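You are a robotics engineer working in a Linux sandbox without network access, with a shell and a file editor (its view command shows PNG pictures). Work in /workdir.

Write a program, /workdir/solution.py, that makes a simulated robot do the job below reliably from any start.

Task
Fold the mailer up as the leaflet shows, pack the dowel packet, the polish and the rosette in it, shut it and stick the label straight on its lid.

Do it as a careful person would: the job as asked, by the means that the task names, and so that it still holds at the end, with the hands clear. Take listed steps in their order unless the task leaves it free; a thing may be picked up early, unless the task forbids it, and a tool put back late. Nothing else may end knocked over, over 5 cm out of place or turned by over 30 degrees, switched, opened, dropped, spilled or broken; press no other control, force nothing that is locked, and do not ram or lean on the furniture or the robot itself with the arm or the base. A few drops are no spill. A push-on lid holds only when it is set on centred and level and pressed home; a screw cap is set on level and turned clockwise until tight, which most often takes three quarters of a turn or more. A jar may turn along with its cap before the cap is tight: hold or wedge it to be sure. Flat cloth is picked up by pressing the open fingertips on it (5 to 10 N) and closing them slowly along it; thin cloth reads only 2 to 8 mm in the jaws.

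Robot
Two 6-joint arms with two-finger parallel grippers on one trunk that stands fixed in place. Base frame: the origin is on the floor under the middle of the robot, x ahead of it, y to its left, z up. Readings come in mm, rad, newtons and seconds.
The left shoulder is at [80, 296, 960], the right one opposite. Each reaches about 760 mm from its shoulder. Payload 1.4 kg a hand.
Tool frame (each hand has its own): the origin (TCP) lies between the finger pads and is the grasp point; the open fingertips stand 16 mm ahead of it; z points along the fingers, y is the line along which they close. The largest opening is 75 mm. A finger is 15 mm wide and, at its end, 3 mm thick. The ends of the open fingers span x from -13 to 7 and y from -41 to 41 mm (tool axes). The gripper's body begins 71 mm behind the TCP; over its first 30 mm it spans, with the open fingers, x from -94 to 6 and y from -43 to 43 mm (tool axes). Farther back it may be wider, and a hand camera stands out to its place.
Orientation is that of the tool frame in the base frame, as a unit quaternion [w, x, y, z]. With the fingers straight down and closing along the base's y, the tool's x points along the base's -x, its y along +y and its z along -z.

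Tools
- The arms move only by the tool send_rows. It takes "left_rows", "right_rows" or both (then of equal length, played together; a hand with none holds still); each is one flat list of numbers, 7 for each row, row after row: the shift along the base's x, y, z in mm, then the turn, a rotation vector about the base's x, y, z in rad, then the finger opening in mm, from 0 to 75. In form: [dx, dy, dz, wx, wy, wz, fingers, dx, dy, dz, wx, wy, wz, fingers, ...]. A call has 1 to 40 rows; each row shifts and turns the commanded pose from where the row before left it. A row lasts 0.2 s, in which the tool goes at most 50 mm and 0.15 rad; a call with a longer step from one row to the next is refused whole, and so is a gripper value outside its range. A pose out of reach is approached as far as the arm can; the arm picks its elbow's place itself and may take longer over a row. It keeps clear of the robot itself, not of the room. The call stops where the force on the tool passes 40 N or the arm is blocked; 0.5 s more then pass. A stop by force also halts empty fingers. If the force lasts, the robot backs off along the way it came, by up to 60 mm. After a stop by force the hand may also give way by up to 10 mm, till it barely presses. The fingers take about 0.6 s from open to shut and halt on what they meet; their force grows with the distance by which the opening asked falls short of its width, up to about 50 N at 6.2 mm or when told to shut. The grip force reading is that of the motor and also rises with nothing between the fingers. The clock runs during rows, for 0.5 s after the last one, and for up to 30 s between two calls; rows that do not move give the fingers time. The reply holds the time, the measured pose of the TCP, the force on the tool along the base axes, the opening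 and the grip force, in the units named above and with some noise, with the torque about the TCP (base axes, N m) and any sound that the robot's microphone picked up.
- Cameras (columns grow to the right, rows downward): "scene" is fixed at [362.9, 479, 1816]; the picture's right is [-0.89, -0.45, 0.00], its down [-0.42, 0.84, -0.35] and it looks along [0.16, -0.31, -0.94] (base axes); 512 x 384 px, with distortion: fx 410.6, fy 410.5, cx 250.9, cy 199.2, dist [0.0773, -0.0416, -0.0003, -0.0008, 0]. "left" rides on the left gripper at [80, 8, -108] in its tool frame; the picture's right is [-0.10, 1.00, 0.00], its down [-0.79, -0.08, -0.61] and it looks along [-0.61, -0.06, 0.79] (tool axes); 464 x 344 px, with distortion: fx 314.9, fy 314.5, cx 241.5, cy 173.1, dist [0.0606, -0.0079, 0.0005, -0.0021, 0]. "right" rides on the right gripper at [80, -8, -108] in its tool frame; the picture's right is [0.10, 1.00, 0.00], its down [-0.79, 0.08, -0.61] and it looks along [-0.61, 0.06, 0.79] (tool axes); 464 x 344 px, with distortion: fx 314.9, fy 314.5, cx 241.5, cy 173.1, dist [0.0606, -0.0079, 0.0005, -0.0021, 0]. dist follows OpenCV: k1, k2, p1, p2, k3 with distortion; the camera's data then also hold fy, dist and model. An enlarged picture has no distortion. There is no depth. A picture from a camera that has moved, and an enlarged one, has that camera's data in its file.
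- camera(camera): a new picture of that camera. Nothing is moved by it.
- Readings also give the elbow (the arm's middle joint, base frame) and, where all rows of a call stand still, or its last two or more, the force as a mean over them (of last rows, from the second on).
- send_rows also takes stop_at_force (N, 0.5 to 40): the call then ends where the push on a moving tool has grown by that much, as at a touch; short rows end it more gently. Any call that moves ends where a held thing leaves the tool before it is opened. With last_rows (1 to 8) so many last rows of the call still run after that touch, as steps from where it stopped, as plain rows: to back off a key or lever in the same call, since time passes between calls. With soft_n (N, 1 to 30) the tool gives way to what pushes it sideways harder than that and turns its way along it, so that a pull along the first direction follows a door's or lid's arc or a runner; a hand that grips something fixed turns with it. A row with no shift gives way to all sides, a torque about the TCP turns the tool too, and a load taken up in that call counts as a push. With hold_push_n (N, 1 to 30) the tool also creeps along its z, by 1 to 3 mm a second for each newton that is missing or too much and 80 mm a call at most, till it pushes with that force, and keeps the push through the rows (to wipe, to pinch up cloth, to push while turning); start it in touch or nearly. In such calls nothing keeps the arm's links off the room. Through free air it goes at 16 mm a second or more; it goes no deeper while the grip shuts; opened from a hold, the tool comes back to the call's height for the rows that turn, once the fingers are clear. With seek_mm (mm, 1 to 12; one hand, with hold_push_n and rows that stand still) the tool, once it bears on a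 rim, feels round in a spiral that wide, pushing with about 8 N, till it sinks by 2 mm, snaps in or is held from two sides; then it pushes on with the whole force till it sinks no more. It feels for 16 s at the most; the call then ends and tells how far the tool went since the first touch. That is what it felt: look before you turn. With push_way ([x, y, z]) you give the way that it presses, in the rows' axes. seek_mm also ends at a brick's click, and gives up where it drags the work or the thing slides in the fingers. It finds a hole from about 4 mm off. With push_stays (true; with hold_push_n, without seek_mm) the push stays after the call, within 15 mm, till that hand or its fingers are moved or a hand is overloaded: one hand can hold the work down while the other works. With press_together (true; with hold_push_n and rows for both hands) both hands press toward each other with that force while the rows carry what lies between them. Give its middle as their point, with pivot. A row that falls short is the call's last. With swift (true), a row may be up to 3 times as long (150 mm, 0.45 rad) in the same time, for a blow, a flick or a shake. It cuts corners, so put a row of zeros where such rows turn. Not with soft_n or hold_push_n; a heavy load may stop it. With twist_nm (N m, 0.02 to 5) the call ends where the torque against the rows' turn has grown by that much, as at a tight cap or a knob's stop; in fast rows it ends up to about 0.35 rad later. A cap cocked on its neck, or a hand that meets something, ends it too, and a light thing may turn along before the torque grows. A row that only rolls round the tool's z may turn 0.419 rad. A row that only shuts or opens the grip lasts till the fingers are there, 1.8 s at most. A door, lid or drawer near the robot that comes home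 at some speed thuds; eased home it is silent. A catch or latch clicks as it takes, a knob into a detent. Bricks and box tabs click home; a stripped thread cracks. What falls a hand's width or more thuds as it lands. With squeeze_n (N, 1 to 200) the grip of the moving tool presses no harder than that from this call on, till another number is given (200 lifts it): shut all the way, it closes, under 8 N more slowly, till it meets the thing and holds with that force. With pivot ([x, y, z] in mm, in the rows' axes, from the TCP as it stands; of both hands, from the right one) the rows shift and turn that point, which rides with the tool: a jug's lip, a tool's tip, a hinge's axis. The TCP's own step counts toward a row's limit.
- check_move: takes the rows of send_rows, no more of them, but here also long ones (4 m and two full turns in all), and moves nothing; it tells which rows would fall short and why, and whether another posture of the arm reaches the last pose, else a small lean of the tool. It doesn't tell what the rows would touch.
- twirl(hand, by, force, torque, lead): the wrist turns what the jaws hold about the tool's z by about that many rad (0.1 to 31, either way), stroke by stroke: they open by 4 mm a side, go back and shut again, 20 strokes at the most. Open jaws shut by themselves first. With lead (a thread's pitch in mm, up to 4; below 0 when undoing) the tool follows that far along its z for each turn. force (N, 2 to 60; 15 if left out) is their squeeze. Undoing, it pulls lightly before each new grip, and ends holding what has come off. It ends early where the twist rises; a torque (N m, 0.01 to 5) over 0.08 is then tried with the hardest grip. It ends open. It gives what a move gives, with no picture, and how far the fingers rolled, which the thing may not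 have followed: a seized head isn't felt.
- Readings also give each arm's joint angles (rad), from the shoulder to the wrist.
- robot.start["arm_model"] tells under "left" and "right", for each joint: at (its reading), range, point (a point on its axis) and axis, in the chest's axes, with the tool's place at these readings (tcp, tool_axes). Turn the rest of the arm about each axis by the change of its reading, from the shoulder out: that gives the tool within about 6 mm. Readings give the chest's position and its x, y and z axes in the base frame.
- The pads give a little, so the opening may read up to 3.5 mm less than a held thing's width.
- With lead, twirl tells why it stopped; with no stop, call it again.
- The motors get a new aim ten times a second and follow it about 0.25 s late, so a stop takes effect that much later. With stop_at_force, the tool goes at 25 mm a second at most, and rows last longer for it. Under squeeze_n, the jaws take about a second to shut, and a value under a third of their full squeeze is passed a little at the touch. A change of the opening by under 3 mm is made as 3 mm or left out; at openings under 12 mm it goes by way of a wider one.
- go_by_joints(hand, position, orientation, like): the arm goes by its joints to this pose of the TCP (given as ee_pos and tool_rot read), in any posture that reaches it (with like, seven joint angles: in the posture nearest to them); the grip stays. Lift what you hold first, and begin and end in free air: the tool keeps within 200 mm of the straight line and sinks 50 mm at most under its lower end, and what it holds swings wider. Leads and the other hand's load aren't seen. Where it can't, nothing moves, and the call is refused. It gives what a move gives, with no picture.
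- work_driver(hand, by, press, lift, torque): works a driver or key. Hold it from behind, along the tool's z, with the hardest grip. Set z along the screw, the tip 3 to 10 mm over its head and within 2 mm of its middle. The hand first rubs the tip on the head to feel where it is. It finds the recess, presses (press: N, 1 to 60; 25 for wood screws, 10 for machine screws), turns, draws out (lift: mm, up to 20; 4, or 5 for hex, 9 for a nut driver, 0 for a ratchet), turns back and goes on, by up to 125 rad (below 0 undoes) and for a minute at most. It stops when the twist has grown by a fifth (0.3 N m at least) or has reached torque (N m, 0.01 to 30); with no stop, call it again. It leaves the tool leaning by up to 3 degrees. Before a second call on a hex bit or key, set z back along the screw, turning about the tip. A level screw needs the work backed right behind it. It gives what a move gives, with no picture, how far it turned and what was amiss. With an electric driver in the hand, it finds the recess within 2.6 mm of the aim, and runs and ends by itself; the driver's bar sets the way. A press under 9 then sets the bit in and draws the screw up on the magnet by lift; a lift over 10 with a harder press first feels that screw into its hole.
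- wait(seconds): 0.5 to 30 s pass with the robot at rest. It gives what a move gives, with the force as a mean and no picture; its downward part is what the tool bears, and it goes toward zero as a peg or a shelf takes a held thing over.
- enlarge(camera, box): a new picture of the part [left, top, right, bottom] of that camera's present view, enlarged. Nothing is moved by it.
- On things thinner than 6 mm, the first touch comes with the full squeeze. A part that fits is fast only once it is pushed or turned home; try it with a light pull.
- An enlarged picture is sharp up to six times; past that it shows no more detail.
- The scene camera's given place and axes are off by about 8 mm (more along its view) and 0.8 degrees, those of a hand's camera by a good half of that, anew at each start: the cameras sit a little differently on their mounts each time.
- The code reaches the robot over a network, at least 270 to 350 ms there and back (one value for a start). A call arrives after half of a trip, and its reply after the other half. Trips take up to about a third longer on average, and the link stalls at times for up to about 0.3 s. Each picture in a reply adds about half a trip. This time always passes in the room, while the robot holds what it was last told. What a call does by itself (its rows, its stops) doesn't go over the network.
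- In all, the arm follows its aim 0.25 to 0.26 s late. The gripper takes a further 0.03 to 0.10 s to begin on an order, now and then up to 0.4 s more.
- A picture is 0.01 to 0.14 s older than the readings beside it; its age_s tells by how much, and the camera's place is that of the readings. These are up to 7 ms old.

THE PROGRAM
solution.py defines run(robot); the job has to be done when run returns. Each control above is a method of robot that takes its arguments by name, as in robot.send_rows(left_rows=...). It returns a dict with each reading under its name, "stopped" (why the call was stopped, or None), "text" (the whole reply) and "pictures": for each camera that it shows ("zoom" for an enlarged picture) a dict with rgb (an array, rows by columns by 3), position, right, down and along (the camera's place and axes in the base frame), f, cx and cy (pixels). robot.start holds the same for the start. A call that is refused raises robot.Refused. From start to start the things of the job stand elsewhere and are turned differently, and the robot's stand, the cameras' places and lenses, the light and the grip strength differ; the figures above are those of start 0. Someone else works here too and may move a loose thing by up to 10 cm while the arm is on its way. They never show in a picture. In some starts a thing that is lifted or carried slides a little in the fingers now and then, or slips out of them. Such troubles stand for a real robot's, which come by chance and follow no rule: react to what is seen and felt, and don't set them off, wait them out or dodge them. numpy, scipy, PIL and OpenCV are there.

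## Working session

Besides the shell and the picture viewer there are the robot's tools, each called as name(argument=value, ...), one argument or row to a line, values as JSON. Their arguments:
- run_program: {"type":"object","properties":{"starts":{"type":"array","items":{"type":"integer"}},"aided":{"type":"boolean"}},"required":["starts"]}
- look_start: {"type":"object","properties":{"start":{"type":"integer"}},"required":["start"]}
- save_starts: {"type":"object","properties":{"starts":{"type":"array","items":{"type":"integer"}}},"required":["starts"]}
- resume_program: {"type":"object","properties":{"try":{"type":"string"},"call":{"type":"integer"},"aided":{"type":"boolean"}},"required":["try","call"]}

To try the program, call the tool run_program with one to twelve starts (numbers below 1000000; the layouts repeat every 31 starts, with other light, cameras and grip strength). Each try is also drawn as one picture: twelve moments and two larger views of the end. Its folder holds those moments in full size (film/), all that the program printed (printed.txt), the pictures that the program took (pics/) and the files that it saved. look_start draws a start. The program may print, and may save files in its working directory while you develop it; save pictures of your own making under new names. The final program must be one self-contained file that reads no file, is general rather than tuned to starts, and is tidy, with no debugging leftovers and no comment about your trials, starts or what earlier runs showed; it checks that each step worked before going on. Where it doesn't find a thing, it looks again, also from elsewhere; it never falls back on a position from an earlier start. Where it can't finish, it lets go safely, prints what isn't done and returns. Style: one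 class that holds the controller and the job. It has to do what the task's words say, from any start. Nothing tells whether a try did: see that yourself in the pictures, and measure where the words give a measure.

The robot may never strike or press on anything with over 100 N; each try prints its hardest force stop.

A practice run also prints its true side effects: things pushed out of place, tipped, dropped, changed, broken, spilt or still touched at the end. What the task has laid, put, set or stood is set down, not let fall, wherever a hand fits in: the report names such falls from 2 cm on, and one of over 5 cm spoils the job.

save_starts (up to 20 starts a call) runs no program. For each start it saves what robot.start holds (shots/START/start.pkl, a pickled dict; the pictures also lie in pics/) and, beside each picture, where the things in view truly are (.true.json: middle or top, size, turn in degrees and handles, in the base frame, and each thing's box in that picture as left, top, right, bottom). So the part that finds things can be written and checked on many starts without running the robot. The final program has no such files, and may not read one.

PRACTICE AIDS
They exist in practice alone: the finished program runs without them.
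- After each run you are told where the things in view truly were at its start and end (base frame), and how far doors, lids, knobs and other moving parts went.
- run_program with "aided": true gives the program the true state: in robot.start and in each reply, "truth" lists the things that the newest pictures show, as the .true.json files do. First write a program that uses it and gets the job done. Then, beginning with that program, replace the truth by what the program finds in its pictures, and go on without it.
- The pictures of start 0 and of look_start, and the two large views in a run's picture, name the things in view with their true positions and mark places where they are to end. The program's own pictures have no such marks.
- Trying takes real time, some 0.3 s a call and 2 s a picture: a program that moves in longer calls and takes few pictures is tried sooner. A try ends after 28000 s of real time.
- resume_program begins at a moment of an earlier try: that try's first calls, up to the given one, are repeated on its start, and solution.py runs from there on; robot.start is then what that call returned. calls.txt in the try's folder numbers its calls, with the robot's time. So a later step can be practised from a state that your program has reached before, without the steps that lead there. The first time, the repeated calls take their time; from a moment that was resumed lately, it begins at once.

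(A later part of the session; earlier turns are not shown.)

```bash
cd /workdir/dev; wc -l src/*.py; cat src/10_head.py; cat src/60_fold.py
```

```text
   451 src/10_head.py
   373 src/20_arm.py
   250 src/30_vision.py
   147 src/40_find.py
   132 src/45_inspect.py
   236 src/50_plan.py
   335 src/60_fold.py
   300 src/70_do.py
   295 src/80_job.py
  2519 total
"""Fold a mailer from its flat blank, pack three things in it, shut it and label it.

Units are mm, N and degrees; joint angles are in rad. Poses are those of the true fingertips. The box's own frame
has its origin under the middle of the base, x to the right of the box, y toward the lid and z up.
"""
import re
from collections import Counter
from functools import partial
from itertools import product

import cv2
import numpy as np
from scipy.ndimage import distance_transform_edt, map_coordinates, uniform_filter1d
from scipy.optimize import least_squares
from scipy.sparse import csr_matrix
from scipy.sparse.csgraph import dijkstra
from scipy.spatial import cKDTree
from scipy.spatial.distance import cdist
from scipy.spatial.transform import Rotation

TABLE = 740.0
CARD = 3.0
X, Y, Z = np.eye(3)
MIDDLE = np.array([450.0, 150.0, TABLE])

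SIDES = {"left": -1, "right": 1}
OTHER = {"left": "right", "right": "left"}
JOINTS = [0, 1, 3, 4, 5, 6]
TIP = np.array([-1.0, 0.0, 16.0])
DOWN = np.diag([-1.0, 1.0, -1.0])
FRICTION = np.radians([0.36, 1.45, 0.95, 0.85, 0.9, 0.78])
# Spread of the commanded pose (shift, turn) and of the joints' friction: at first, and what each move adds.
DOUBT = np.r_[[3.0] * 3, [0.008] * 3, 0.25 * FRICTION]
DRIFT = np.r_[[0.25] * 3, [0.0004] * 3, 0.015 * FRICTION]
DEADBAND = np.radians([0.05, 0.05, 0.07, 0.1, 0.1, 0.3])
PLAY = np.radians([0.2, 0.08, 0.05, 0.06, 0.1, 0.09])
STIFFNESS = np.array([80e3, 80e3, 80e3, 11e3, 11e3, 11e3])
# Spread of an arm's errors: joint zeros, foot shift and tilt, camera shift and turn, sag, link lengths.
ARM_ERRORS = np.r_[0.015, 0.03, 0.03, 0.04, 0.04, 0.05, [10.0] * 3, 0.006, 0.012, 0.005, [4.5] * 3, [0.007] * 3,
                   0.002, 0.002, 0.01, [3.0] * 4]
ARM_USUAL = np.r_[np.zeros(10), -0.022, np.zeros(10), -5, 0, -2, -3]

# Balls that cover a hand, from the fingertips back: x, y, z from the tips, the finger they ride on, radius.
HAND = np.array([(x, s * y, z, s, r) for x, y, z, r in
                 [(0, 1, -5, 6), (-1, 2, -17, 7), (-13, 2, -20, 7), (-4, 5, -38, 10), (-24, 5, -40, 10),
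                  (-7, 9, -60, 13), (-30, 9, -60, 13), (-50, 9, -66, 13),
                  (-10, 12, -80, 15), (-44, 12, -80, 15), (-78, 12, -82, 15)] for s in (-1, 1)]
                + [(x, y, -101, 0, 17) for x in (-9, -44, -78) for y in (-40, -14, 14, 40)]
                + [(-44, 0, -140, 0, 36), (-44, 0, -182, 0, 38), (8, 0, -135, 0, 14), (35, 0, -133, 0, 13),
                   (58, 0, -130, 0, 13), (84, 0, -127, 0, 26)], float)
# Points along the four edges of a finger, from the tip of its pad.
FINGER = np.array([(x, y, -back) for back in np.arange(0, 56, 1.5)
                   for x in (7, -7 - 0.75 * back) for y in (0, np.interp(back, (0, 2, 28, 58), (1.5, 3, 7, 19)))])
# Balls along the links: link, part of its length, offset toward the wrist's motor, radius.
ARM = [(2, 1.0, 64, 44), (2, 0.5, 14, 44), (1, 1.0, 0, 46), (1, 0.8, 0, 42), (1, 0.6, 0, 46), (1, 0.4, 0, 52),
       (1, 0.2, 0, 54), (1, 0.0, 0, 56), (0, 0.6, 0, 60), (0, 0.25, 0, 60)]
RADII = np.r_[HAND[:, 4], [ball[3] for ball in ARM]]
UPPER_ARM = len(RADII) - 2
# How much nearer each ball may come to the card and the table while the fingers work on them.
TOUCH = np.r_[[60] * 6, [16] * 16, np.zeros(len(RADII) - 22)]

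# The blank's right half: parent, a point on the hinge, the way out from the hinge, outline.
HALF_BLANK = {
    "base": (None, (0, 0), (0, 1), [(0, -51.6), (93.2, -51.6), (93.2, 51.6), (0, 51.6)]),
    "front wall": ("base", (0, -51.6), (0, -1),
                   [(0, -93), (5.2, -94.4), (9.1, -98.2), (10.5, -103.8), (89.7, -103.8), (89.7, -51.6), (0, -51.6)]),
    "back wall": ("base", (0, 51.6), (0, 1), [(0, 51.6), (89.7, 51.6), (89.7, 104.6), (0, 104.6)]),
    "lid": ("back wall", (0, 104.6), (0, 1), [(0, 104.6), (81.5, 104.6), (81.5, 204), (0, 204)]),
    "tuck": ("lid", (0, 204), (0, 1),
             [(0, 204), (77, 204), (77, 229.5), (75.6, 237), (70.7, 245.3), (63, 250.2), (55, 251.7), (0, 251.7)]),
    "front ear": ("front wall", (89.7, -72), (1, 0),
                  [(89.7, -101.8), (111, -100.4), (135.5, -85.8), (135.5, -58.3), (131.5, -54), (89.7, -54)]),
    "back ear": ("back wall", (89.7, 72), (1, 0),
                 [(89.7, 54.7), (131.5, 54.7), (135.7, 58.5), (135.7, 86), (111, 100.6), (89.7, 102.3)]),
    "wing": ("lid", (81.5, 137), (1, 0), [(81.5, 107), (88.5, 108.3), (96.5, 112), (104.5, 118.5), (112, 127.5),
                                          (125.4, 149.5), (125.4, 182.5), (81.5, 197.5)]),
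    "outer wall": ("base", (93.2, 0), (1, 0),
                   [(93.2, -51.6), (100, -52.6), (146.2, -52.6), (146.2, 52.4), (100, 52.4), (93.2, 51.6)]),
    "wall top": ("outer wall", (146.2, 0), (1, 0), [(146.2, -48.8), (153.15, -48.4), (153.15, 48.4), (146.2, 48.8)]),
    "inner wall": ("wall top", (153.15, 0), (1, 0), [(153.15, -48.4), (202, -45.7), (202, -9), (204.4, -8),
                                                     (204.4, 8), (202, 9), (202, 45.7), (153.15, 48.4)]),
}
# For some panels: the last one in their row, the row's length, and how far out it is pushed once it stands upright.
ROWS = {"front wall": ("front wall", 52.2, 39), "back wall": ("tuck", 200.1, 80),
        "left outer wall": ("left inner wall", 108.8, 84), "right outer wall": ("right inner wall", 108.8, 84)}
SLOT = (83.6, 88.0, 10.7)
# A crease gives way at this moment for each mm of its length, and keeps a share of the angle beyond its give.
CREASE, KEEPS, GIVE = 0.75, 0.64, 14.0
CLAMP = 26.0
BALANCE = np.array([0.0, 52.0, 0.0])

# The things to pack: length, width (0 if round), height.
THINGS = {"dowel packet": (56, 36, 20), "polish": (45, 0, 18), "rosette": (42, 0, 18)}
SPOTS = {"dowel packet": (0, -15), "polish": (39, 22), "rosette": (-39, 22)}
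LABEL = (60.0, 80.0)
# Where the label's middle goes, and how far it stands out from the fingertips that hold it.
LABEL_SPOT = np.array([25.0, 2.0, 56.0])
OVERHANG = 66.0
FEEDER = (120.0, 118.0, 75.0)
# How an edge shows: against what is not card, against other card, or by the dashes of its cut flutes.
BARE, SHADE, FLUTES = range(3)
CELL = 4.0
GRID = np.stack(np.meshgrid(np.arange(120, 1000, CELL), np.arange(-680, 760, CELL), [TABLE], indexing="ij"), -1)[:, :, 0]


def vec(*a):
    return np.array(a, float)


def unit(v):
    return v / np.linalg.norm(v, axis=-1, keepdims=True)


def exp(v):
    return cv2.Rodrigues(np.asarray(v, float))[0]


def log(R):
    w = 0.5 * vec(R[2, 1] - R[1, 2], R[0, 2] - R[2, 0], R[1, 0] - R[0, 1])
    s, c = np.linalg.norm(w), 0.5 * (np.trace(R) - 1)
    if s < 1e-4:
        return w if c > 0 else cv2.Rodrigues(R)[0].ravel()
    return w * np.arctan2(s, c) / s


def turn(axis, degrees):
    return exp(np.asarray(axis) * np.radians(degrees))


def cos(degrees):
    return np.cos(np.radians(degrees))


def sin(degrees):
    return np.sin(np.radians(degrees))


def heading(v):
    return np.degrees(np.arctan2(v[1], v[0]))


def wrap(degrees, period=360):
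    return (degrees + period / 2) % period - period / 2


def cross(a, b):
    return np.stack([a[..., 1] * b[..., 2] - a[..., 2] * b[..., 1], a[..., 2] * b[..., 0] - a[..., 0] * b[..., 2],
                     a[..., 0] * b[..., 1] - a[..., 1] * b[..., 0]], -1)


def dot(a, b):
    return (a * b).sum(-1)


def tool_axes(along, across):
    """Axes of a hand whose fingers point one way and close as nearly as they can along another."""
    z = unit(np.asarray(along, float))
    y = unit(across - z * (z @ across))
    return np.array([cross(y, z), y, z]).T


def pusher(push, tilt, lean, flip):
    """Axes of a hand that closes along a level way; its tips tilt ahead along that way and lean to its left."""
    tilted = turn(cross(Z, push), -tilt)
    return tool_axes(tilted @ turn(push, lean) @ -Z, flip * tilted @ push)


def grip_pose(foot, heading, lean):
    """Where the fingertips are, and the hand's axes, when it grips a thing that stands at a place."""
    R = turn(Z, heading) @ pusher(X, 0, lean, -1)
    return foot + 13 * Z + 6 * R[:, 2], R


def leaning(rng, most, count):
    """Random axes of a hand that points down or leans by up to so much."""
    angles = rng.uniform((0, 0, -180), (360, most, 180), (count, 3))
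    return Rotation.from_euler("ZYZ", angles, degrees=True).as_matrix() @ DOWN


def reaching(foot, tips):
    """Axes of a hand that leans out from its arm's foot as suits the reach to these places."""
    out = (tips - foot)[..., :2]
    tilt = np.interp(np.linalg.norm(out, axis=-1), (250, 450, 680), (0, -22, -52))
    return Rotation.from_euler("ZY", np.stack([heading(out.T), tilt], -1), degrees=True).as_matrix() @ DOWN


def levers(tcp, R, points, axes):
    """How far the hand's weight hangs out from the shoulder, the elbow and the wrist."""
    return cross(tcp + R @ vec(-40, 0, -120) - points[1:4], axes[1:4])[:, 2]


def line(a, b, step):
    """Postures along the straight way from one to another."""
    n = int(np.abs((b - a) * [1.3, 1.3, 1.1, 0.8, 0.8, 0.6]).max() / step) + 1
    return a + (b - a) * (np.arange(n)[:, None] + 1) / n


def camera_axes(pic):
    u, _, vt = np.linalg.svd(np.array([pic["right"], pic["down"], pic["along"]], float).T)
    return u @ vt


def pixel(d, pic):
    """Pixels of points given in the camera's own axes."""
    z = np.maximum(d[..., 2], 1.0)
    x, y = d[..., 0] / z, d[..., 1] / z
    k = pic.get("dist", np.zeros(5))
    r2 = np.minimum(x * x + y * y, 2.0)
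    m = 1 + k[0] * r2 + k[1] * r2 * r2
    return np.stack([pic["f"] * (x * m + 2 * k[2] * x * y + k[3] * (r2 + 2 * x * x)) + pic["cx"],
                     pic.get("fy", pic["f"]) * (y * m + k[2] * (r2 + 2 * y * y) + 2 * k[3] * x * y) + pic["cy"]], -1)


def project(points, pic):
    return pixel((points - pic["at"]) @ pic["R"], pic)


def rays(uv, pic):
    """Unit rays through pixels, in the base frame."""
    d = np.zeros(np.shape(uv)[:-1] + (3,)) + Z
    for _ in range(4):
        d[..., :2] += (uv - pixel(d, pic)) / pic["f"]
    return unit(d) @ pic["R"].T


def sample(image, uv, outside=0.0):
    return map_coordinates(image, np.moveaxis(uv[..., ::-1], -1, 0), order=1, cval=outside)


def on_plane(uv, pic, z):
    """Where the rays through pixels meet a level plane."""
    d = rays(np.asarray(uv, float), pic)
    return pic["at"] + d * ((z - pic["at"][2]) / np.minimum(d[..., 2], -1e-3))[..., None]


def blobs(mask):
    """Outlines of the separate parts of a mask."""
    found = cv2.findContours(mask.astype(np.uint8), cv2.RETR_EXTERNAL, cv2.CHAIN_APPROX_NONE)[0]
    return [contour[:, 0] for contour in found if len(contour) > 12]


def filled(shape, polygon):
    return cv2.fillPoly(np.zeros(shape, np.uint8), [np.round(polygon).astype(np.int32)], 1) > 0


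def hull(points):
    return cv2.convexHull(np.asarray(points, np.float32))[:, 0]


def block(middle, size, yaw=0.0):
    """Points through a box, or a disc if it has no width, that stands at a place on the table."""
    length, width, height = size
    if width:
        plan = np.array(list(product(*(np.linspace(-a / 2, a / 2, int(a / 10) + 2) for a in (length, width)))))
    else:
        plan = np.array([(r * cos(a), r * sin(a)) for r in (length / 5, length / 2) for a in range(0, 360, 20)])
    points = [np.c_[plan, np.full(len(plan), z)] for z in np.linspace(0, height, int(height / 12) + 2)]
    return np.concatenate(points) @ turn(Z, yaw).T + vec(middle[0], middle[1], TABLE)


def disc(radius):
    return cv2.getStructuringElement(cv2.MORPH_ELLIPSE, (2 * radius + 1,) * 2)


def blank_panels():
    """Each panel's hinge, its map (4 pixels a mm), and points over its face and along its rim."""
    panels = {}
    for part, (parent, hinge, way, outline) in HALF_BLANK.items():
        outline = np.array(outline, float)
        if way[0] == 0:
            layouts = [(part, parent, 1, np.r_[outline, outline[::-1] * [-1, 1]])]
        else:
            layouts = [(f"{side} {part}", parent if parent in panels else f"{side} {parent}", s, outline[::s] * [s, 1])
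                       for side, s in SIDES.items()]
        for name, mother, s, polygon in layouts:
            polygon = polygon[(polygon[:, 0] != 0) | (part == "front wall") & (polygon[:, 1] < -60)]
            loops = [polygon] + [vec((a, -SLOT[2]), (a, SLOT[2]), (b, SLOT[2]), (b, -SLOT[2]))
                                 for a, b in (SLOT[:2], (-SLOT[1], -SLOT[0])) if part == "base"]
            rim, normals = [], []
            for loop in loops:
                for a, b in zip(loop, np.roll(loop, -1, 0)):
                    length = np.linalg.norm(b - a)
                    count = int((length - 1) / 4)
                    for u in (np.arange(count) + 0.5) / max(count, 1):
                        rim.append([*(a + (b - a) * (1.5 + u * (length - 3)) / length), CARD / 2])
                        normals.append([(b - a)[1] / length, (a - b)[0] / length, 0])
            corner = polygon.min(0) - 1
            image = np.zeros((4 * (np.ptp(polygon, axis=0) + 2)).astype(int)[::-1], np.uint8)
            cv2.fillPoly(image, [np.round(4 * (loop - corner)).astype(np.int32) for loop in loops], 1)
            face = np.argwhere(image[14::28, 14::28])[:, ::-1] * 7 + 3.5 + corner
            out = vec(s * way[0], way[1], 0)
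            panels[name] = dict(parent=mother, hinge=vec(s * hinge[0], hinge[1], CARD / 2), out=out, axis=cross(out, Z),
                                corner=corner, map=image, rim=np.array(rim), normals=np.array(normals),
                                points=np.r_[rim, np.c_[face, np.full(len(face), CARD / 2)]],
                                chain=[name] + (panels[mother]["chain"] if mother else []))
            reach = (polygon - panels[name]["hinge"][:2]) @ out[:2]
            panels[name]["moment"] = CREASE * np.ptp(polygon[reach < 1] @ cross(out, Z)[:2])
    return panels


def over(name, points):
    """Which points, given in the flat blank's frame, lie over or under a panel."""
    panel = PANELS[name]
    size = np.array(panel["map"].shape[::-1])
    u, v = np.clip(4 * (points[:, :2] - panel["corner"]) + 0.5, 0, size - 1).astype(int).T
    return panel["map"][v, u] > 0


PANELS = blank_panels()
NAMES = list(PANELS)
# All points along the panels' rims: their panels, their ways out, and which lie on a cut, not on a crease.
RIM, OUTWARD = (np.concatenate([PANELS[name][key] for name in NAMES]) for key in ("rim", "normals"))
OWNER = np.repeat(np.arange(len(NAMES)), [len(PANELS[name]["rim"]) for name in NAMES])
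CUT = ~np.any([over(name, RIM + 0.7 * OUTWARD) for name in NAMES], 0)
# The panel of each of the card's points.
SOURCE = np.repeat(np.arange(len(NAMES)), [len(PANELS[name]["points"]) for name in NAMES])
# For each crease, the panels that it carries.
RIDES = {name: np.array([name in PANELS[other]["chain"] for other in NAMES]) for name in NAMES}
< truncated lines 330-582 >
...area() + self.side_areas(angles)))

    def upright_work(self, angles, name):
        """A creased wall that has been pushed back is pushed upright: the back wall by way of a wing of its lid."""
        if name == "front wall":
            return self.swing_work(angles, name, 93)

        def script(side, tilt, lean, flip):
            R, way = pusher(-Y, tilt, -SIDES[side] * lean, flip), []
            for angle in np.linspace(angles[name] - 3, self.upright(angles) + 1, 6):
                tip, normal = touching({**angles, name: angle}, f"{side} wing", vec(SIDES[side] * 106, 165, 0), R, 0)
                way.append(stop(tip, R, 0, {name: angle}, 0.4 * normal))
            return [stop(way[0]["tip"] + 10 * Y - back * R[:, 2], R) for back in (45, 0)] + way

        choices = [(abs(lean - 50) / 10, side, tilt, lean, flip)
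                   for side, tilt, lean, flip in product(SIDES, (-10, 5, 20, 35), (20, 35, 50, 65), (1, -1))]
        return self.lay_out(angles, [name], script, choices, self.presses(self.base_area() + self.side_areas(angles)))

    @staticmethod
    def flap_way(angles, name, top, along, reach, lever, gives, slope, veer, roll):
        """The shut fingers sweep an ear or a wing round toward the panel that bears it, which gives way a little."""
        panel, rest, wall = PANELS[name], angles[name], PANELS[name]["parent"]
        point, inward = vec(panel["hinge"][0], along, 0) + reach * panel["out"], -PANELS[wall]["out"]
        way = []
        for angle in np.linspace(rest, top, 10):
            give = np.interp(angle - rest, (0, 15), (0, 1)) * np.interp(angle, (20, 90, 150), gives)
            folds = {name: angle, wall: angles[wall] + give}
            R = tool_axes(-panel["out"] * cos(slope) - Z * sin(slope), inward) @ turn(Z, roll)
            R = turn(cross(panel["out"], inward), np.interp(angle, (30, 130), veer)) @ R
            tip, normal = touching({**angles, **folds}, name, point, R, 0)
            way.append(stop(tip, R, 0, folds, normal * spring(name, rest, angle) / lever))
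        first = way[0]
        outside = first["tip"] + 10 * (panel["out"] * sin(rest) - inward * cos(rest))
        return [stop(outside - back * first["R"][:, 2], first["R"]) for back in (55, 0)] + way

    @staticmethod
    def flap_choices(slopes, veers):
        return [(abs(slope - slopes[2]) / 15 + abs(veer[0] - veers[0][0]) / 10 + (roll % 180 > 0), slope, veer, roll)
                for slope, veer, roll in product(slopes, veers, range(0, 360, 45))]

    def ear_work(self, angles, name):
        script = partial(self.flap_way, angles, name, 158, 1.05 * PANELS[name]["hinge"][1], 31, 31, (6, 0, -10))
        choices = self.flap_choices((30, 42, 55, 70), ((0, 0), (0, 30), (-20, -20), (-20, 10), (15, 35)))
        return self.lay_out(angles, [name], script, choices, self.presses(self.base_area() + self.side_areas(angles)))

    def wing_work(self, angles, name):
        """The other hand clamps a wall, where the lid may come to lean on it."""
        script = partial(self.flap_way, angles, name, 163, 153, 30, 24, (13, 0, -17))
        choices = self.flap_choices((22, 31, 40, 50), ((15, 35), (25, 25), (25, 50), (10, 10), (0, 30)))
        cards = [card_points({**angles, "lid": min(angles["lid"], 23), name: angle}) for angle in np.linspace(angles[name], 163, 10)]
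        return dict(self.lay_out(angles, [name], script, choices), holds=self.clear_of([self.clamps(SIDES, True)], cards))

    def roll_work(self, angles, side):
        """One finger raises a creased side wall and backs it, while the other pushes its inner part over and down."""
        s, names = SIDES[side], [f"{side} {part}" for part in ("outer wall", "wall top", "inner wall")]
        outer, top, inner = (angles[name] for name in names)
        # The two upper creases' angles, the pad's distance from the last one, the hand's least tilt, the push.
        steps = [*np.linspace((top, inner, 38, 10, 0), (80, 70, 43, 10, 2.2), 6),
                 (76, 86, 38, 5, 2.4), (68, 104, 32, 0, 2.4), (64, 116, 27, 0, 2.4)]

        def script(across, flatter, lean, flip):
            way, steep = [], np.interp(top + inner, (55, 80), (60, 50)) - flatter
            for angle in np.linspace(outer - 3, 89, 5):
                R = pusher(-s * X, np.interp(angle, (40, 80), (45, steep)), lean, flip)
                pad, normal = touching({**angles, names[0]: angle}, names[0], vec(s * 133, across, 0), R, -flip)
                way.append(stop(pad + flip * 37 * R[:, 1], R, 74, {names[0]: angle}, normal * (angle - outer) / 35))
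            for *folds, reach, least, push in steps:
                folds, point = dict(zip(names, (89, *folds))), vec(s * (153 + reach), across, 0)
                x, _, z = placed({**angles, **folds}, names[2], point)
                slant = max(least, heading((96 - s * x, z - 41)))
                R = pusher(-s * X, slant, lean, flip)
                pad, normal = touching({**angles, **folds}, names[2], point, R, flip)
                opening = (max(95 - s * pad[0], 0) + 1) / cos(slant)
                way.append(stop(pad - flip * opening / 2 * R[:, 1], R, opening, folds, normal * push - 2 * s * X))
            first = way[0]
            start = [stop(first["tip"] + 8 * s * X - back * first["R"][:, 2], first["R"], 74) for back in (50, 0)]
            return start + way + [stop(way[-1]["tip"] - 55 * R[:, 2], R, 24, folds)]

        choices = [(lean / 10 + abs(y) / 12 + flatter / 2, y, flatter, -s * lean, flip) for y, flatter, lean, flip in
                   product((-24, -12, 0, 12), (0, 5), (5, 15, 25, 35), (1, -1))]
        return self.lay_out(angles, row_and_ears(side), script, choices, self.presses(self.base_area((-10 * s, -70 * s))),
                            *[self.clamps([OTHER[side]])] * int(locked(angles, OTHER[side])))

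    def tuck_work(self, angles, top):
        """While the other hand holds the lid, the shut fingers push the tuck round, at first by its edge."""
        rest = angles["tuck"]

        def script(across, tilt, lean, flip):
            R, way = pusher(Y, tilt, lean, flip), []
            for angle in np.linspace(rest, top, 9):
                tip, normal = touching({**angles, "tuck": angle}, "tuck", vec(across, 237, 0), R, 0)
                way.append(stop(tip, R, 0, {"tuck": angle}, normal * spring("tuck", rest, angle) / 23))
            outside = way[0]["tip"] - 10 * unit(way[0]["force"])
            return [stop(outside + back * (Z - 0.4 * R[:, 2]), R) for back in (35, 0)] + way

        choices = [(abs(lean) / 10 + abs(across) / 20 + abs(tilt - 35) / 4, across, tilt, lean, flip) for across, tilt, lean, flip in
                   product((-30, 0, 30), (20, 28, 35, 45), (-30, -15, 0, 15, 30), (1, -1))]
        return self.lay_out(angles, ["tuck"], script, choices, self.clamps(lid=panel_frames(angles)["lid"]))

    def shut_work(self, angles):
        """The fingers straddle the crease between lid and tuck and bring it down, the tuck bent in to pass the front wall."""
        upright = 90 - angles["back wall"]
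        start = angles["lid"] - upright
        # The lid's and the tuck's angles, a pad's distance from the crease between them, and the slack in the jaws.
        marks = [(start, angles["tuck"], 22, 8), (start + 6, angles["tuck"] + 6, 22, 4)]
        marks += [(a, np.interp(a, (25, 41, 53, 62, 70), (106, 117, 122, 122, 116)), np.interp(a, (25, 48, 70), (24, 30, 25)), 0)
                  for a in np.linspace(np.clip(start + 12, 25, 62), 70, 8)]
        marks += [(71, 100, 32, None), (80, 96, 26, None), (89, 90, 22, None)]

        def script(tilts, lean, flip):
            way = []
            for lid, tuck, reach, slack in marks:
                folds = {"lid": lid + upright, "tuck": tuck}
                frames, R = panel_frames({**angles, **folds}), pusher(Y, np.interp(lid, (20, 55), tilts), lean, flip)
                (top, on_top), (front, on_front), closing = frames["lid"], frames["tuck"], flip * R[:, 1]
                force = top[:, 2] * spring("lid", angles["lid"], folds["lid"]) / 75
                if slack is None:
                    opening, tip = 56, top @ vec(0, 204 - reach, 0) + on_top - 28 * closing
                else:
                    pad, push = front @ vec(0, 204 + reach, 0) + on_front, spring("tuck", angles["tuck"], tuck) / reach
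                    opening = (on_top - pad) @ top[:, 2] / (closing @ top[:, 2]) + slack
                    tip, force = pad + opening / 2 * closing, force + push * (front[:, 2] + 0.3 * top[:, 2])
                way.append(stop(tip - 7 * abs(sin(lean)) * R[:, 2], R, opening, folds, force))
            above = [{**way[0], "tip": way[0]["tip"] + height * Z, "force": 0 * Z} for height in (45, 8)]
            return above + way + [{**way[-1], "tip": tip + 50 * Z}]

        choices = [(abs(lean) / 5 + abs(tilts[1] - 25) / 5 + (tilts[0] + 10) / 5, tilts, lean, flip) for tilts, lean, flip in
                   product(((-10, 15), (-10, 25), (0, 15), (0, 25)), (-20, -10, 0, 10, 20), (1, -1))]
        return self.lay_out(angles, ["lid"], script, choices)

    def grips(self, name):
        """Headings and leans in which the right hand can take a thing off the table, with their room to spare."""
        thing, (length, width, _) = self.things[name], THINGS[name]
        found = np.array(list(product(thing["yaw"] + np.arange(0, 360, 90 if width else 15), range(10, 61, 5))))
        tips, Rs = (np.array(part) for part in zip(*(grip_pose(thing["middle"] * [1, 1, 0] + TABLE * Z, *grip) for grip in found)))
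        q, slack = self.solve("right", np.stack([tips, tips + 70 * Z], 1), Rs[:, None])
        self.map_room(without=name)
        gaps = self.gaps(self.balls("right", q, 72.0), *self.surroundings("right")[:2]) + 9 * (np.arange(len(RADII)) < 6)
        self.map_room()
        spare = np.minimum(gaps.min((1, 2)), 60 * slack.min(1) - 3)
        return found[spare > 2], np.minimum(spare[spare > 2], 10)

    def pack_work(self, angles, name):
        """The right hand, leaning away from the lid, sets a thing down in the tray, clear of what is packed."""
        (length, width, height), (grips, spare), rng = THINGS[name], self.grips(name), np.random.default_rng(2)
        if not len(grips):
            raise Failure(f"the {name} is out of reach")
        card, packed = cKDTree(card_points(angles)), cKDTree(np.concatenate([[1e3 * Z], *self.packed.values()]))

        def script(x, y, heading, lean, grip, yaw):
            tip, R = grip_pose(vec(x, y, CARD + 1 + length / 2 * abs(sin(lean - grip[1]))), heading, lean)
            opening = (length if abs(cos(yaw - heading)) > 0.5 or not width else width) + 9
            return [stop(tip + share * (Z - lean / 90 * Y), R, opening) for share in (95, 65, 40, 20, 0)]

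        choices = []
        for n in rng.integers(len(grips), size=1500):
            x, y, heading, lean = rng.normal((*SPOTS[name], 0, grips[n, 1]), (6, 5, 12 if width else 20, 8))
            settings = x, y, heading, lean, grips[n], heading + self.things[name]["yaw"] - grips[n, 0]
            way, body = script(*settings), block((x, y), THINGS[name], settings[-1]) + (CARD - TABLE) * Z
            balls = np.array([s["tip"] + (HAND[:, :3] + np.outer(HAND[:, 3], Y) * s["opening"] / 2) @ s["R"].T for s in way])
            over_floor = balls[..., 2] > 15
            gap = min((card.query(balls)[0] - HAND[:, 4])[over_floor].min(), (packed.query(balls)[0] - HAND[:, 4]).min() + 3,
                      packed.query(body)[0].min(), *(np.r_[70, 49] - body[:, :2].max(0)), *(body[:, :2].min(0) + [70, 46]))
            if gap > 0 and abs(lean - grips[n, 1]) < 16:
                choices.append((20 - 2 * min(gap, 6) - spare[n] / 2 + abs(lean - grips[n, 1]) / 5
                                + np.hypot(*(vec(x, y) - SPOTS[name])) / 4 - 5, *settings))
        if not choices:
            raise Failure(f"there is no room for the {name}")
        return dict(self.lay_out(angles, ["base"], script, sorted(choices, key=lambda choice: choice[0])[:120]), hands=["right"])

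    def peel_way(self, tilt, lean, flip):
        """The fingertips' places on their way round the label's free end and up off the feeder, and the hand's axes."""
        middle, yaw = self.label
        inward = -turn(Z, yaw) @ X
        marks = np.array([(-45, 45), (-30, 0), (0, 0), (9, 22), (15, 36), (21, 50), (21, 85)])
        return middle + (LABEL[1] / 2 - OVERHANG) * inward + marks @ [inward, Z], pusher(inward, tilt, lean, flip)

    @staticmethod
    def lay_way(side, grip, reach=OVERHANG, aside=0.0, skew=0.0):
        """The label's far edge goes onto the lid, the rest is lowered round that edge, and the open jaws draw back."""
        ahead, R = side * Y, pusher(side * Y, 52, grip[1] + skew, grip[2])
        far = LABEL_SPOT + LABEL[1] / 2 * ahead - aside * cross(Z, ahead)
        tips = [far + reach * (Z * sin(slope) - ahead * cos(slope)) + height * Z
                for slope, height in ((38, 60), (38, 22), (38, 0), (23, 0), (11, 0), (3, 0))]
        opened = tips[-1] + 8 * grip[2] * R[:, 1]
        return [stop(tip, R) for tip in tips] + [stop(opened - back * ahead + up * Z, R, 16)
                                                 for back, up in ((0, 0), (30, 0), (50, 45))]

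    def label_grips(self):
        """The hand that best reaches the label on its feeder, and the grips in which it can take it, with their drawbacks."""
        found = []
        for hand, *grip in product(SIDES, (44, 52, 60), (-20, 0, 20), (1, -1)):
            q, slack = self.solve(hand, *self.peel_way(*grip))
            gaps = self.gaps(self.balls(hand, q, 34.0), *self.surroundings(hand)[:2])[:, 22:]
            spare = min(gaps.min(), 80 * slack.min() - 4, 10)
            if spare > 0:
                found.append((10 - spare + abs(grip[0] - 52) / 4 + abs(grip[1]) / 5, hand, grip))
        if not found:
            raise Failure("the label is out of reach")
        return min(found)[1], [(drawback, grip) for drawback, hand, grip in found if hand == min(found)[1]]

    def label_work(self, angles, hand, grips):
        """A hand lays the label on the lid, from the front or from behind."""
        choices = [(drawback, side, grip) for drawback, grip in grips for side in (1, -1)]
        return dict(self.lay_out(angles, ["base"], self.lay_way, choices), hands=[hand])

    def dab_work(self, angles, middle):
        """Both fingertips press the label down, from one end to the other."""
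        def script(side, lean, flip):
            R = pusher(X, 0, lean, flip)
            tips = [middle + side * y * Y + sole(R) * Z for y in (30, 10, -10, -30)]
            return [stop(tip, R, 28) for tip in (tips[0] + 45 * Z, *tips, tips[-1] + 45 * Z)]

        choices = [(abs(lean) / 10 + (side < 0), side, lean, flip)
                   for side, lean, flip in product((1, -1), range(-45, 46, 15), (1, -1))]
        return self.lay_out(angles, ["base"], script, choices)
```

```bash
cd /workdir/dev; cat src/80_job.py
```

```text
    # ---------------------------------------------------------------- the job

    def look_round(self):
        """Find the things that are still to be packed, and all else that is in the way."""
        self.park(*SIDES)
        pic = self.look()
        if self.label is None:
            self.note_label(self.find_label(pic))
        self.things.update({name: thing for name, thing in self.find_things(pic).items() if name not in self.packed})
        self.find_clutter(pic)

    def get_ready(self):
        """Find all things, and calibrate both arms and all cameras on the flat blank."""
        self.park(*SIDES)
        self.sightings, self.fix = [], {hand: ARM_USUAL.copy() for hand in SIDES}
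        self.place = self.find_blank(self.look())
        if self.place is None:
            raise Failure("the blank cannot be found")
        M, origin = box_frame(self.place)
        pic = self.zoom(origin + M @ BALANCE, 640)
        self.place = self.fit_edges([pic], (20, 14, 9, 6, 3, 2), (15, 5))["place"]
        self.note("sight", self.sight(pic), self.place)
        self.find_table(self.look())
        self.look_round()
        for hand in SIDES:
            self.survey(hand)
            self.park(hand)
            self.check_unmoved()
        self.label = None
        self.find_table(self.look())
        self.look_round()
        self.check()

    def next_folds(self, angles, best):
        """The folds that may come next: their names, their works, their actions, and what should or may come of them."""
        def end_height(name):
            face, reach, _ = ROWS[name]
            return placed(angles, face, (PANELS[name]["hinge"] + reach * PANELS[name]["out"]) * [1, 1, 0])[2]

        def swing(name, top):
            return fold(f"raise the {name}", partial(self.swing_work, angles, name, top), self.swing, {name: sprung(top)})

        def side_fold(side):
            outer, bend = f"{side} outer wall", bend_of(angles, side)
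            if bend >= 55:
                return fold(f"roll the {outer}", partial(self.roll_work, angles, side), self.roll,
                            side_wall(side, 89, 179), side_wall(side, 48, 115))
            if end_height(outer) < 7 and angles[outer] < 45:
                return fold(f"lift the {outer}", partial(self.scoop_work, angles, outer), self.scoop, {outer: 12})
            return fold(f"crease the {outer}", partial(self.crease_work, angles, side), self.crease,
                        side_wall(side, 18, 73), side_wall(side, 48, 20))

        if end_height("front wall") < 5.5:
            return [fold("lift the front wall", partial(self.notch_work, angles), self.lift_by_notch, {"front wall": 15})]
        if best["front wall"] < 33:
            return [swing("front wall", 88)]
        if end_height("back wall") < 8:
            return [fold("lift the lid", partial(self.scoop_work, angles, "back wall"), self.scoop, {"back wall": 0, "lid": 7})]
        if best["back wall"] < 82:
            return [swing("back wall", 158)]
        if best["front wall"] < 81:
            return [swing("front wall", 166)]
        sides = [side for side in SIDES if not locked(angles, side)]
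        ears = [fold(f"turn in the {ear}", partial(self.ear_work, angles, ear), self.swing, {ear: 92, PANELS[ear]["parent"]: 68})
                for ear in (f"{side} {end} ear" for side in sides for end in ("back", "front")) if angles[ear] < 72]
        walls = [fold(name, partial(self.upright_work, angles, wall), self.swing, {wall: 82})
                 for wall, least in (("back wall", 73), ("front wall", 76)) for name in [f"set the {wall} upright"]
                 if angles[wall] < least - 2 * self.tries[name] and len(sides) == 2]
        straight = [side for side in sides if bend_of(angles, side) < 55]
        failed = sum(self.tries[f"crease the {side} outer wall"] for side in straight)
        if straight and angles["back wall"] > self.upright(angles) + max(2.5 - 3 * failed, 0) + 2 * self.tries["lean the lid back"]:
            walls.append(fold("lean the lid back", partial(self.lean_work, angles), self.swing,
                              {"back wall": self.upright(angles) - 2}))
        return ears or walls or [side_fold(side) for side in straight or sides]

    def next_flaps(self, angles, best):
        """The folds that may come next on the lid."""
        if angles["lid"] + angles["back wall"] > 176:
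            return []
        if angles["tuck"] < 48:
            top = 110 + 8 * self.tries["fold the tuck"]
            return [fold("fold the tuck", partial(self.tuck_work, angles, top), self.sweep, {"tuck": sprung(top)})]
        wings = [fold(f"fold the {wing}", partial(self.wing_work, angles, wing), self.sweep, {wing: 92})
                 for wing in (f"{side} wing" for side in SIDES) if angles[wing] < 80]
        return wings or [fold("shut the lid", partial(self.shut_work, angles), self.shut,
                              {"lid": 90, "tuck": 90, "back wall": 90}, {"lid": 40})]

    def relocate(self, works):
        """Slide the mailer to where the first of these pieces of work can be done, and as many more as can be."""
        self.tries["slide"] += 1
        self.look_round()
        places, costs, first_leg = self.routes()
        best = self.best_place(works, places, costs)
        if best is None:
            raise Failure("there is no place at which the hands reach the mailer")
        target = places[best]
        for _ in range(6):
            offsets = np.c_[places[:, :2] - target[:2], 3 * wrap(places[:, 2] - target[2])]
            leg = first_leg(np.linalg.norm(offsets, axis=1).argmin())
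            self.note("target", target, leg and (leg[0], len(leg[2]), leg[2][-1]))
            if leg is None:
                return
            self.slide(*leg)
            self.check()
            if np.linalg.norm(np.r_[self.place[:2] - target[:2], 3 * wrap(self.place[2] - target[2])]) < 30:
                return
            places, costs, first_leg = self.routes()

    def outlook(self, next_folds, count=6):
        """The works of the folds ahead, if each comes out as it should."""
        angles, best, works = self.angles, self.best, []
        while len(works) < count and (folds := next_folds(angles, best)):
            works.append(folds[0][1]())
            angles = {**angles, **folds[0][3][0]}
            best = {name: max(best[name], angle) for name, angle in angles.items()}
        return works

    def fold_once(self, next_folds):
        """Make one of the next folds, or slide the mailer to where that can be done; tells whether any was left."""
        self.best = {name: max(self.best[name], angle) for name, angle in self.angles.items()}
        folds = next_folds(self.angles, self.best)
        for name, lay_out, action, outcomes in folds:
            work = lay_out()
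            work["cost"] += min(self.tries[name], 2) * self.rng.uniform(-2, 2, len(work["cost"]))
            plan = self.choose(work, self.place)
            self.note("fold", name, plan and plan["score"])
            if plan and plan["score"] > -12 - 10 * self.tries["slide"]:
                self.begin(name)
                self.carry_out(plan, action)
                self.mark("done")
                self.check(*outcomes)
                self.mark(name)
                return True
        if folds:
            self.relocate(self.outlook(next_folds))
            self.mark("relocated")
        return bool(folds)

    def begin(self, name):
        """Count a try at something, and give up what never comes out right."""
        self.tries[name] += 1
        self.tries["slide"] = 0
        if self.tries[name] > 9:
            raise Failure(f"it does not work to {name}")

    def search(self, hand, find, near):
        """What a function finds in a hand's pictures: first where it is thought to be, then all over the table."""
        spots = [vec(self.edge + x, y, TABLE) for x, y in ((120, -330), (320, -330), (320, -110), (120, -110), (220, 110))]
        for spot in spots if near is None else [near, near, *spots]:
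            q, _, Rs = self.views(hand, spot, 15, (220, 320))
            if len(q):
                self.travel(hand, q[np.argmin(4 * Rs[:, 2, 2] + np.abs(q - self.aim[hand]).max(1))], 75)
                if found := find(self.look(hand)):
                    return found
        return None

    def locate(self, name):
        """Find a thing on the table from above, and then more exactly with the right hand's camera; tells whether it is there."""
        self.look_round()
        self.note("from above", name, name in self.things and (self.things[name]["middle"].round(1), self.things[name]["yaw"], self.things[name]["match"]))
        found = self.search("right", lambda pic: self.find_things(pic).get(name), self.things.get(name, {}).get("middle"))
        self.note("from near", name, found and (found["middle"].round(1), found["yaw"], found["match"]), self.truth.get(name))
        if found:
            self.things[name] = found
            self.map_room()
        return bool(found)

    def pack(self, name):
        """One try at packing a thing; tells whether it is still to be packed."""
        if name in self.packed:
            return False
        if not self.locate(name):
            raise Failure(f"the {name} cannot be found")
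        work = self.pack_work(self.angles, name)
        plan = self.choose(work, self.place)
        self.note("pack", name, plan and (plan["score"], plan["settings"]))
        if plan is None:
            self.relocate([work] + [self.pack_work(self.angles, other) for other in self.things if other != name])
            self.mark("relocated")
            return True
        self.begin(f"pack the {name}")
        grip = plan["settings"][5]
        if self.fetch(name, grip):
            thing = self.things.pop(name)
            self.map_room()
            try:
                self.set_down(name, plan)
            finally:
                if name not in self.packed and self.holding(name):
                    self.put_back(thing, grip)
            self.check()
            self.mark("packed")
        return name not in self.packed

    def take_label(self):
        """One try at taking the label off its feeder, once the lid is within reach; tells whether it is still there."""
        self.look_round()
        if self.label:
            self.note_label(self.find_label(self.zoom(self.label[0], 330)))
        else:
            self.note_label(self.search("right", self.find_label, None))
        if not self.label:
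            raise Failure("the label cannot be found")
        work = self.label_work(self.angles, *self.label_grips())
        plan = self.choose(work, self.place)
        if plan is None:
            self.relocate([work, self.dab_work(self.angles, LABEL_SPOT)])
            return True
        hand, grip = plan["hand"], plan["settings"][2]
        self.note("label", hand, plan["settings"], plan["score"], self.label, self.truth.get("label"))
        self.begin("take the label")
        self.note_label(self.search(hand, self.find_label, self.label[0]))
        self.note("near", self.label)
        if self.peel(hand, grip):
            self.carried = {hand: grip}
        return not self.carried

    def lay_label(self):
        """One try at laying the label on the lid; tells whether it is still held."""
        if not self.carried:
            return False
        (hand, grip), = self.carried.items()
        work = self.label_work(self.angles, hand, [(0, grip)])
        plan = self.choose(work, self.place)
        if plan is None:
            self.relocate([work])
        else:
            self.lay(hand, *plan["settings"][1:])
        return bool(self.carried)

    def label_on_lid(self):
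        """The label's middle in the box's frame, and how far it is from straight."""
        self.check()
        M, origin = box_frame(self.place)
        found = self.find_label(self.zoom(origin + M @ LABEL_SPOT, 330), LABEL_SPOT[2])
        found = found or self.search("right", partial(self.find_label, height=LABEL_SPOT[2]), origin + M @ LABEL_SPOT)
        self.note("on lid", found and ((found[0] - origin) @ M, wrap(found[1] - self.place[2], 90)), self.truth.get("label"))
        if not found or (np.abs((found[0] - origin) @ M)[:2] > (70, 25)).any():
            raise Failure("the label is not on the lid")
        return (found[0] - origin) @ M, wrap(found[1] - self.place[2], 90)

    def press_label(self):
        """One try at pressing the label on; tells whether that is still to be done."""
        work = self.dab_work(self.angles, self.label_on_lid()[0])
        plan = self.choose(work, self.place)
        if plan is None:
            self.relocate([work])
            return True
        self.carry_out(plan, self.dab)
        if abs(skew := self.label_on_lid()[1]) > 5:
            print(f"Not done: the label sits {abs(skew):.0f} degrees askew.")
        return False

    def persist(self, step):
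        """Repeat a step while something is left of it; after a failure, take stock and try again."""
        failure, failures = None, 0
        while failures < 6:
            try:
                if failure and step != self.get_ready:
                    self.check()
                if self.tries["slide"] > 6:
                    raise Failure("the mailer cannot be slid to where the hands reach it")
                if not step():
                    return
                failure = None
            except Failure as error:
                failure, failures = error, failures + 1
                self.note("FAILURE", error, self.where(error))
        raise failure

    def steps(self):
        return {"find the blank": self.get_ready, "fold up the tray": partial(self.fold_once, self.next_folds),
                **{f"pack the {name}": partial(self.pack, name) for name in THINGS},
                "shut the mailer": partial(self.fold_once, self.next_flaps), "take the label": self.take_label,
                "lay it on the lid": self.lay_label, "press it on": self.press_label}

    def run(self):
        steps = self.steps()
        try:
            for name in list(steps):
                self.persist(steps[name])
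                del steps[name]
                self.mark("STEP " + name)
        except Failure as failure:
            print(f"Not done: {', '.join(steps)}, because {failure}.")
        for hand in self.away[::-1]:
            try:
                self.park(hand)
            except Failure as failure:
                print(f"Not done: clear the {hand} hand away, because {failure}.")


def run(robot):
    MailerJob(robot).run()
```

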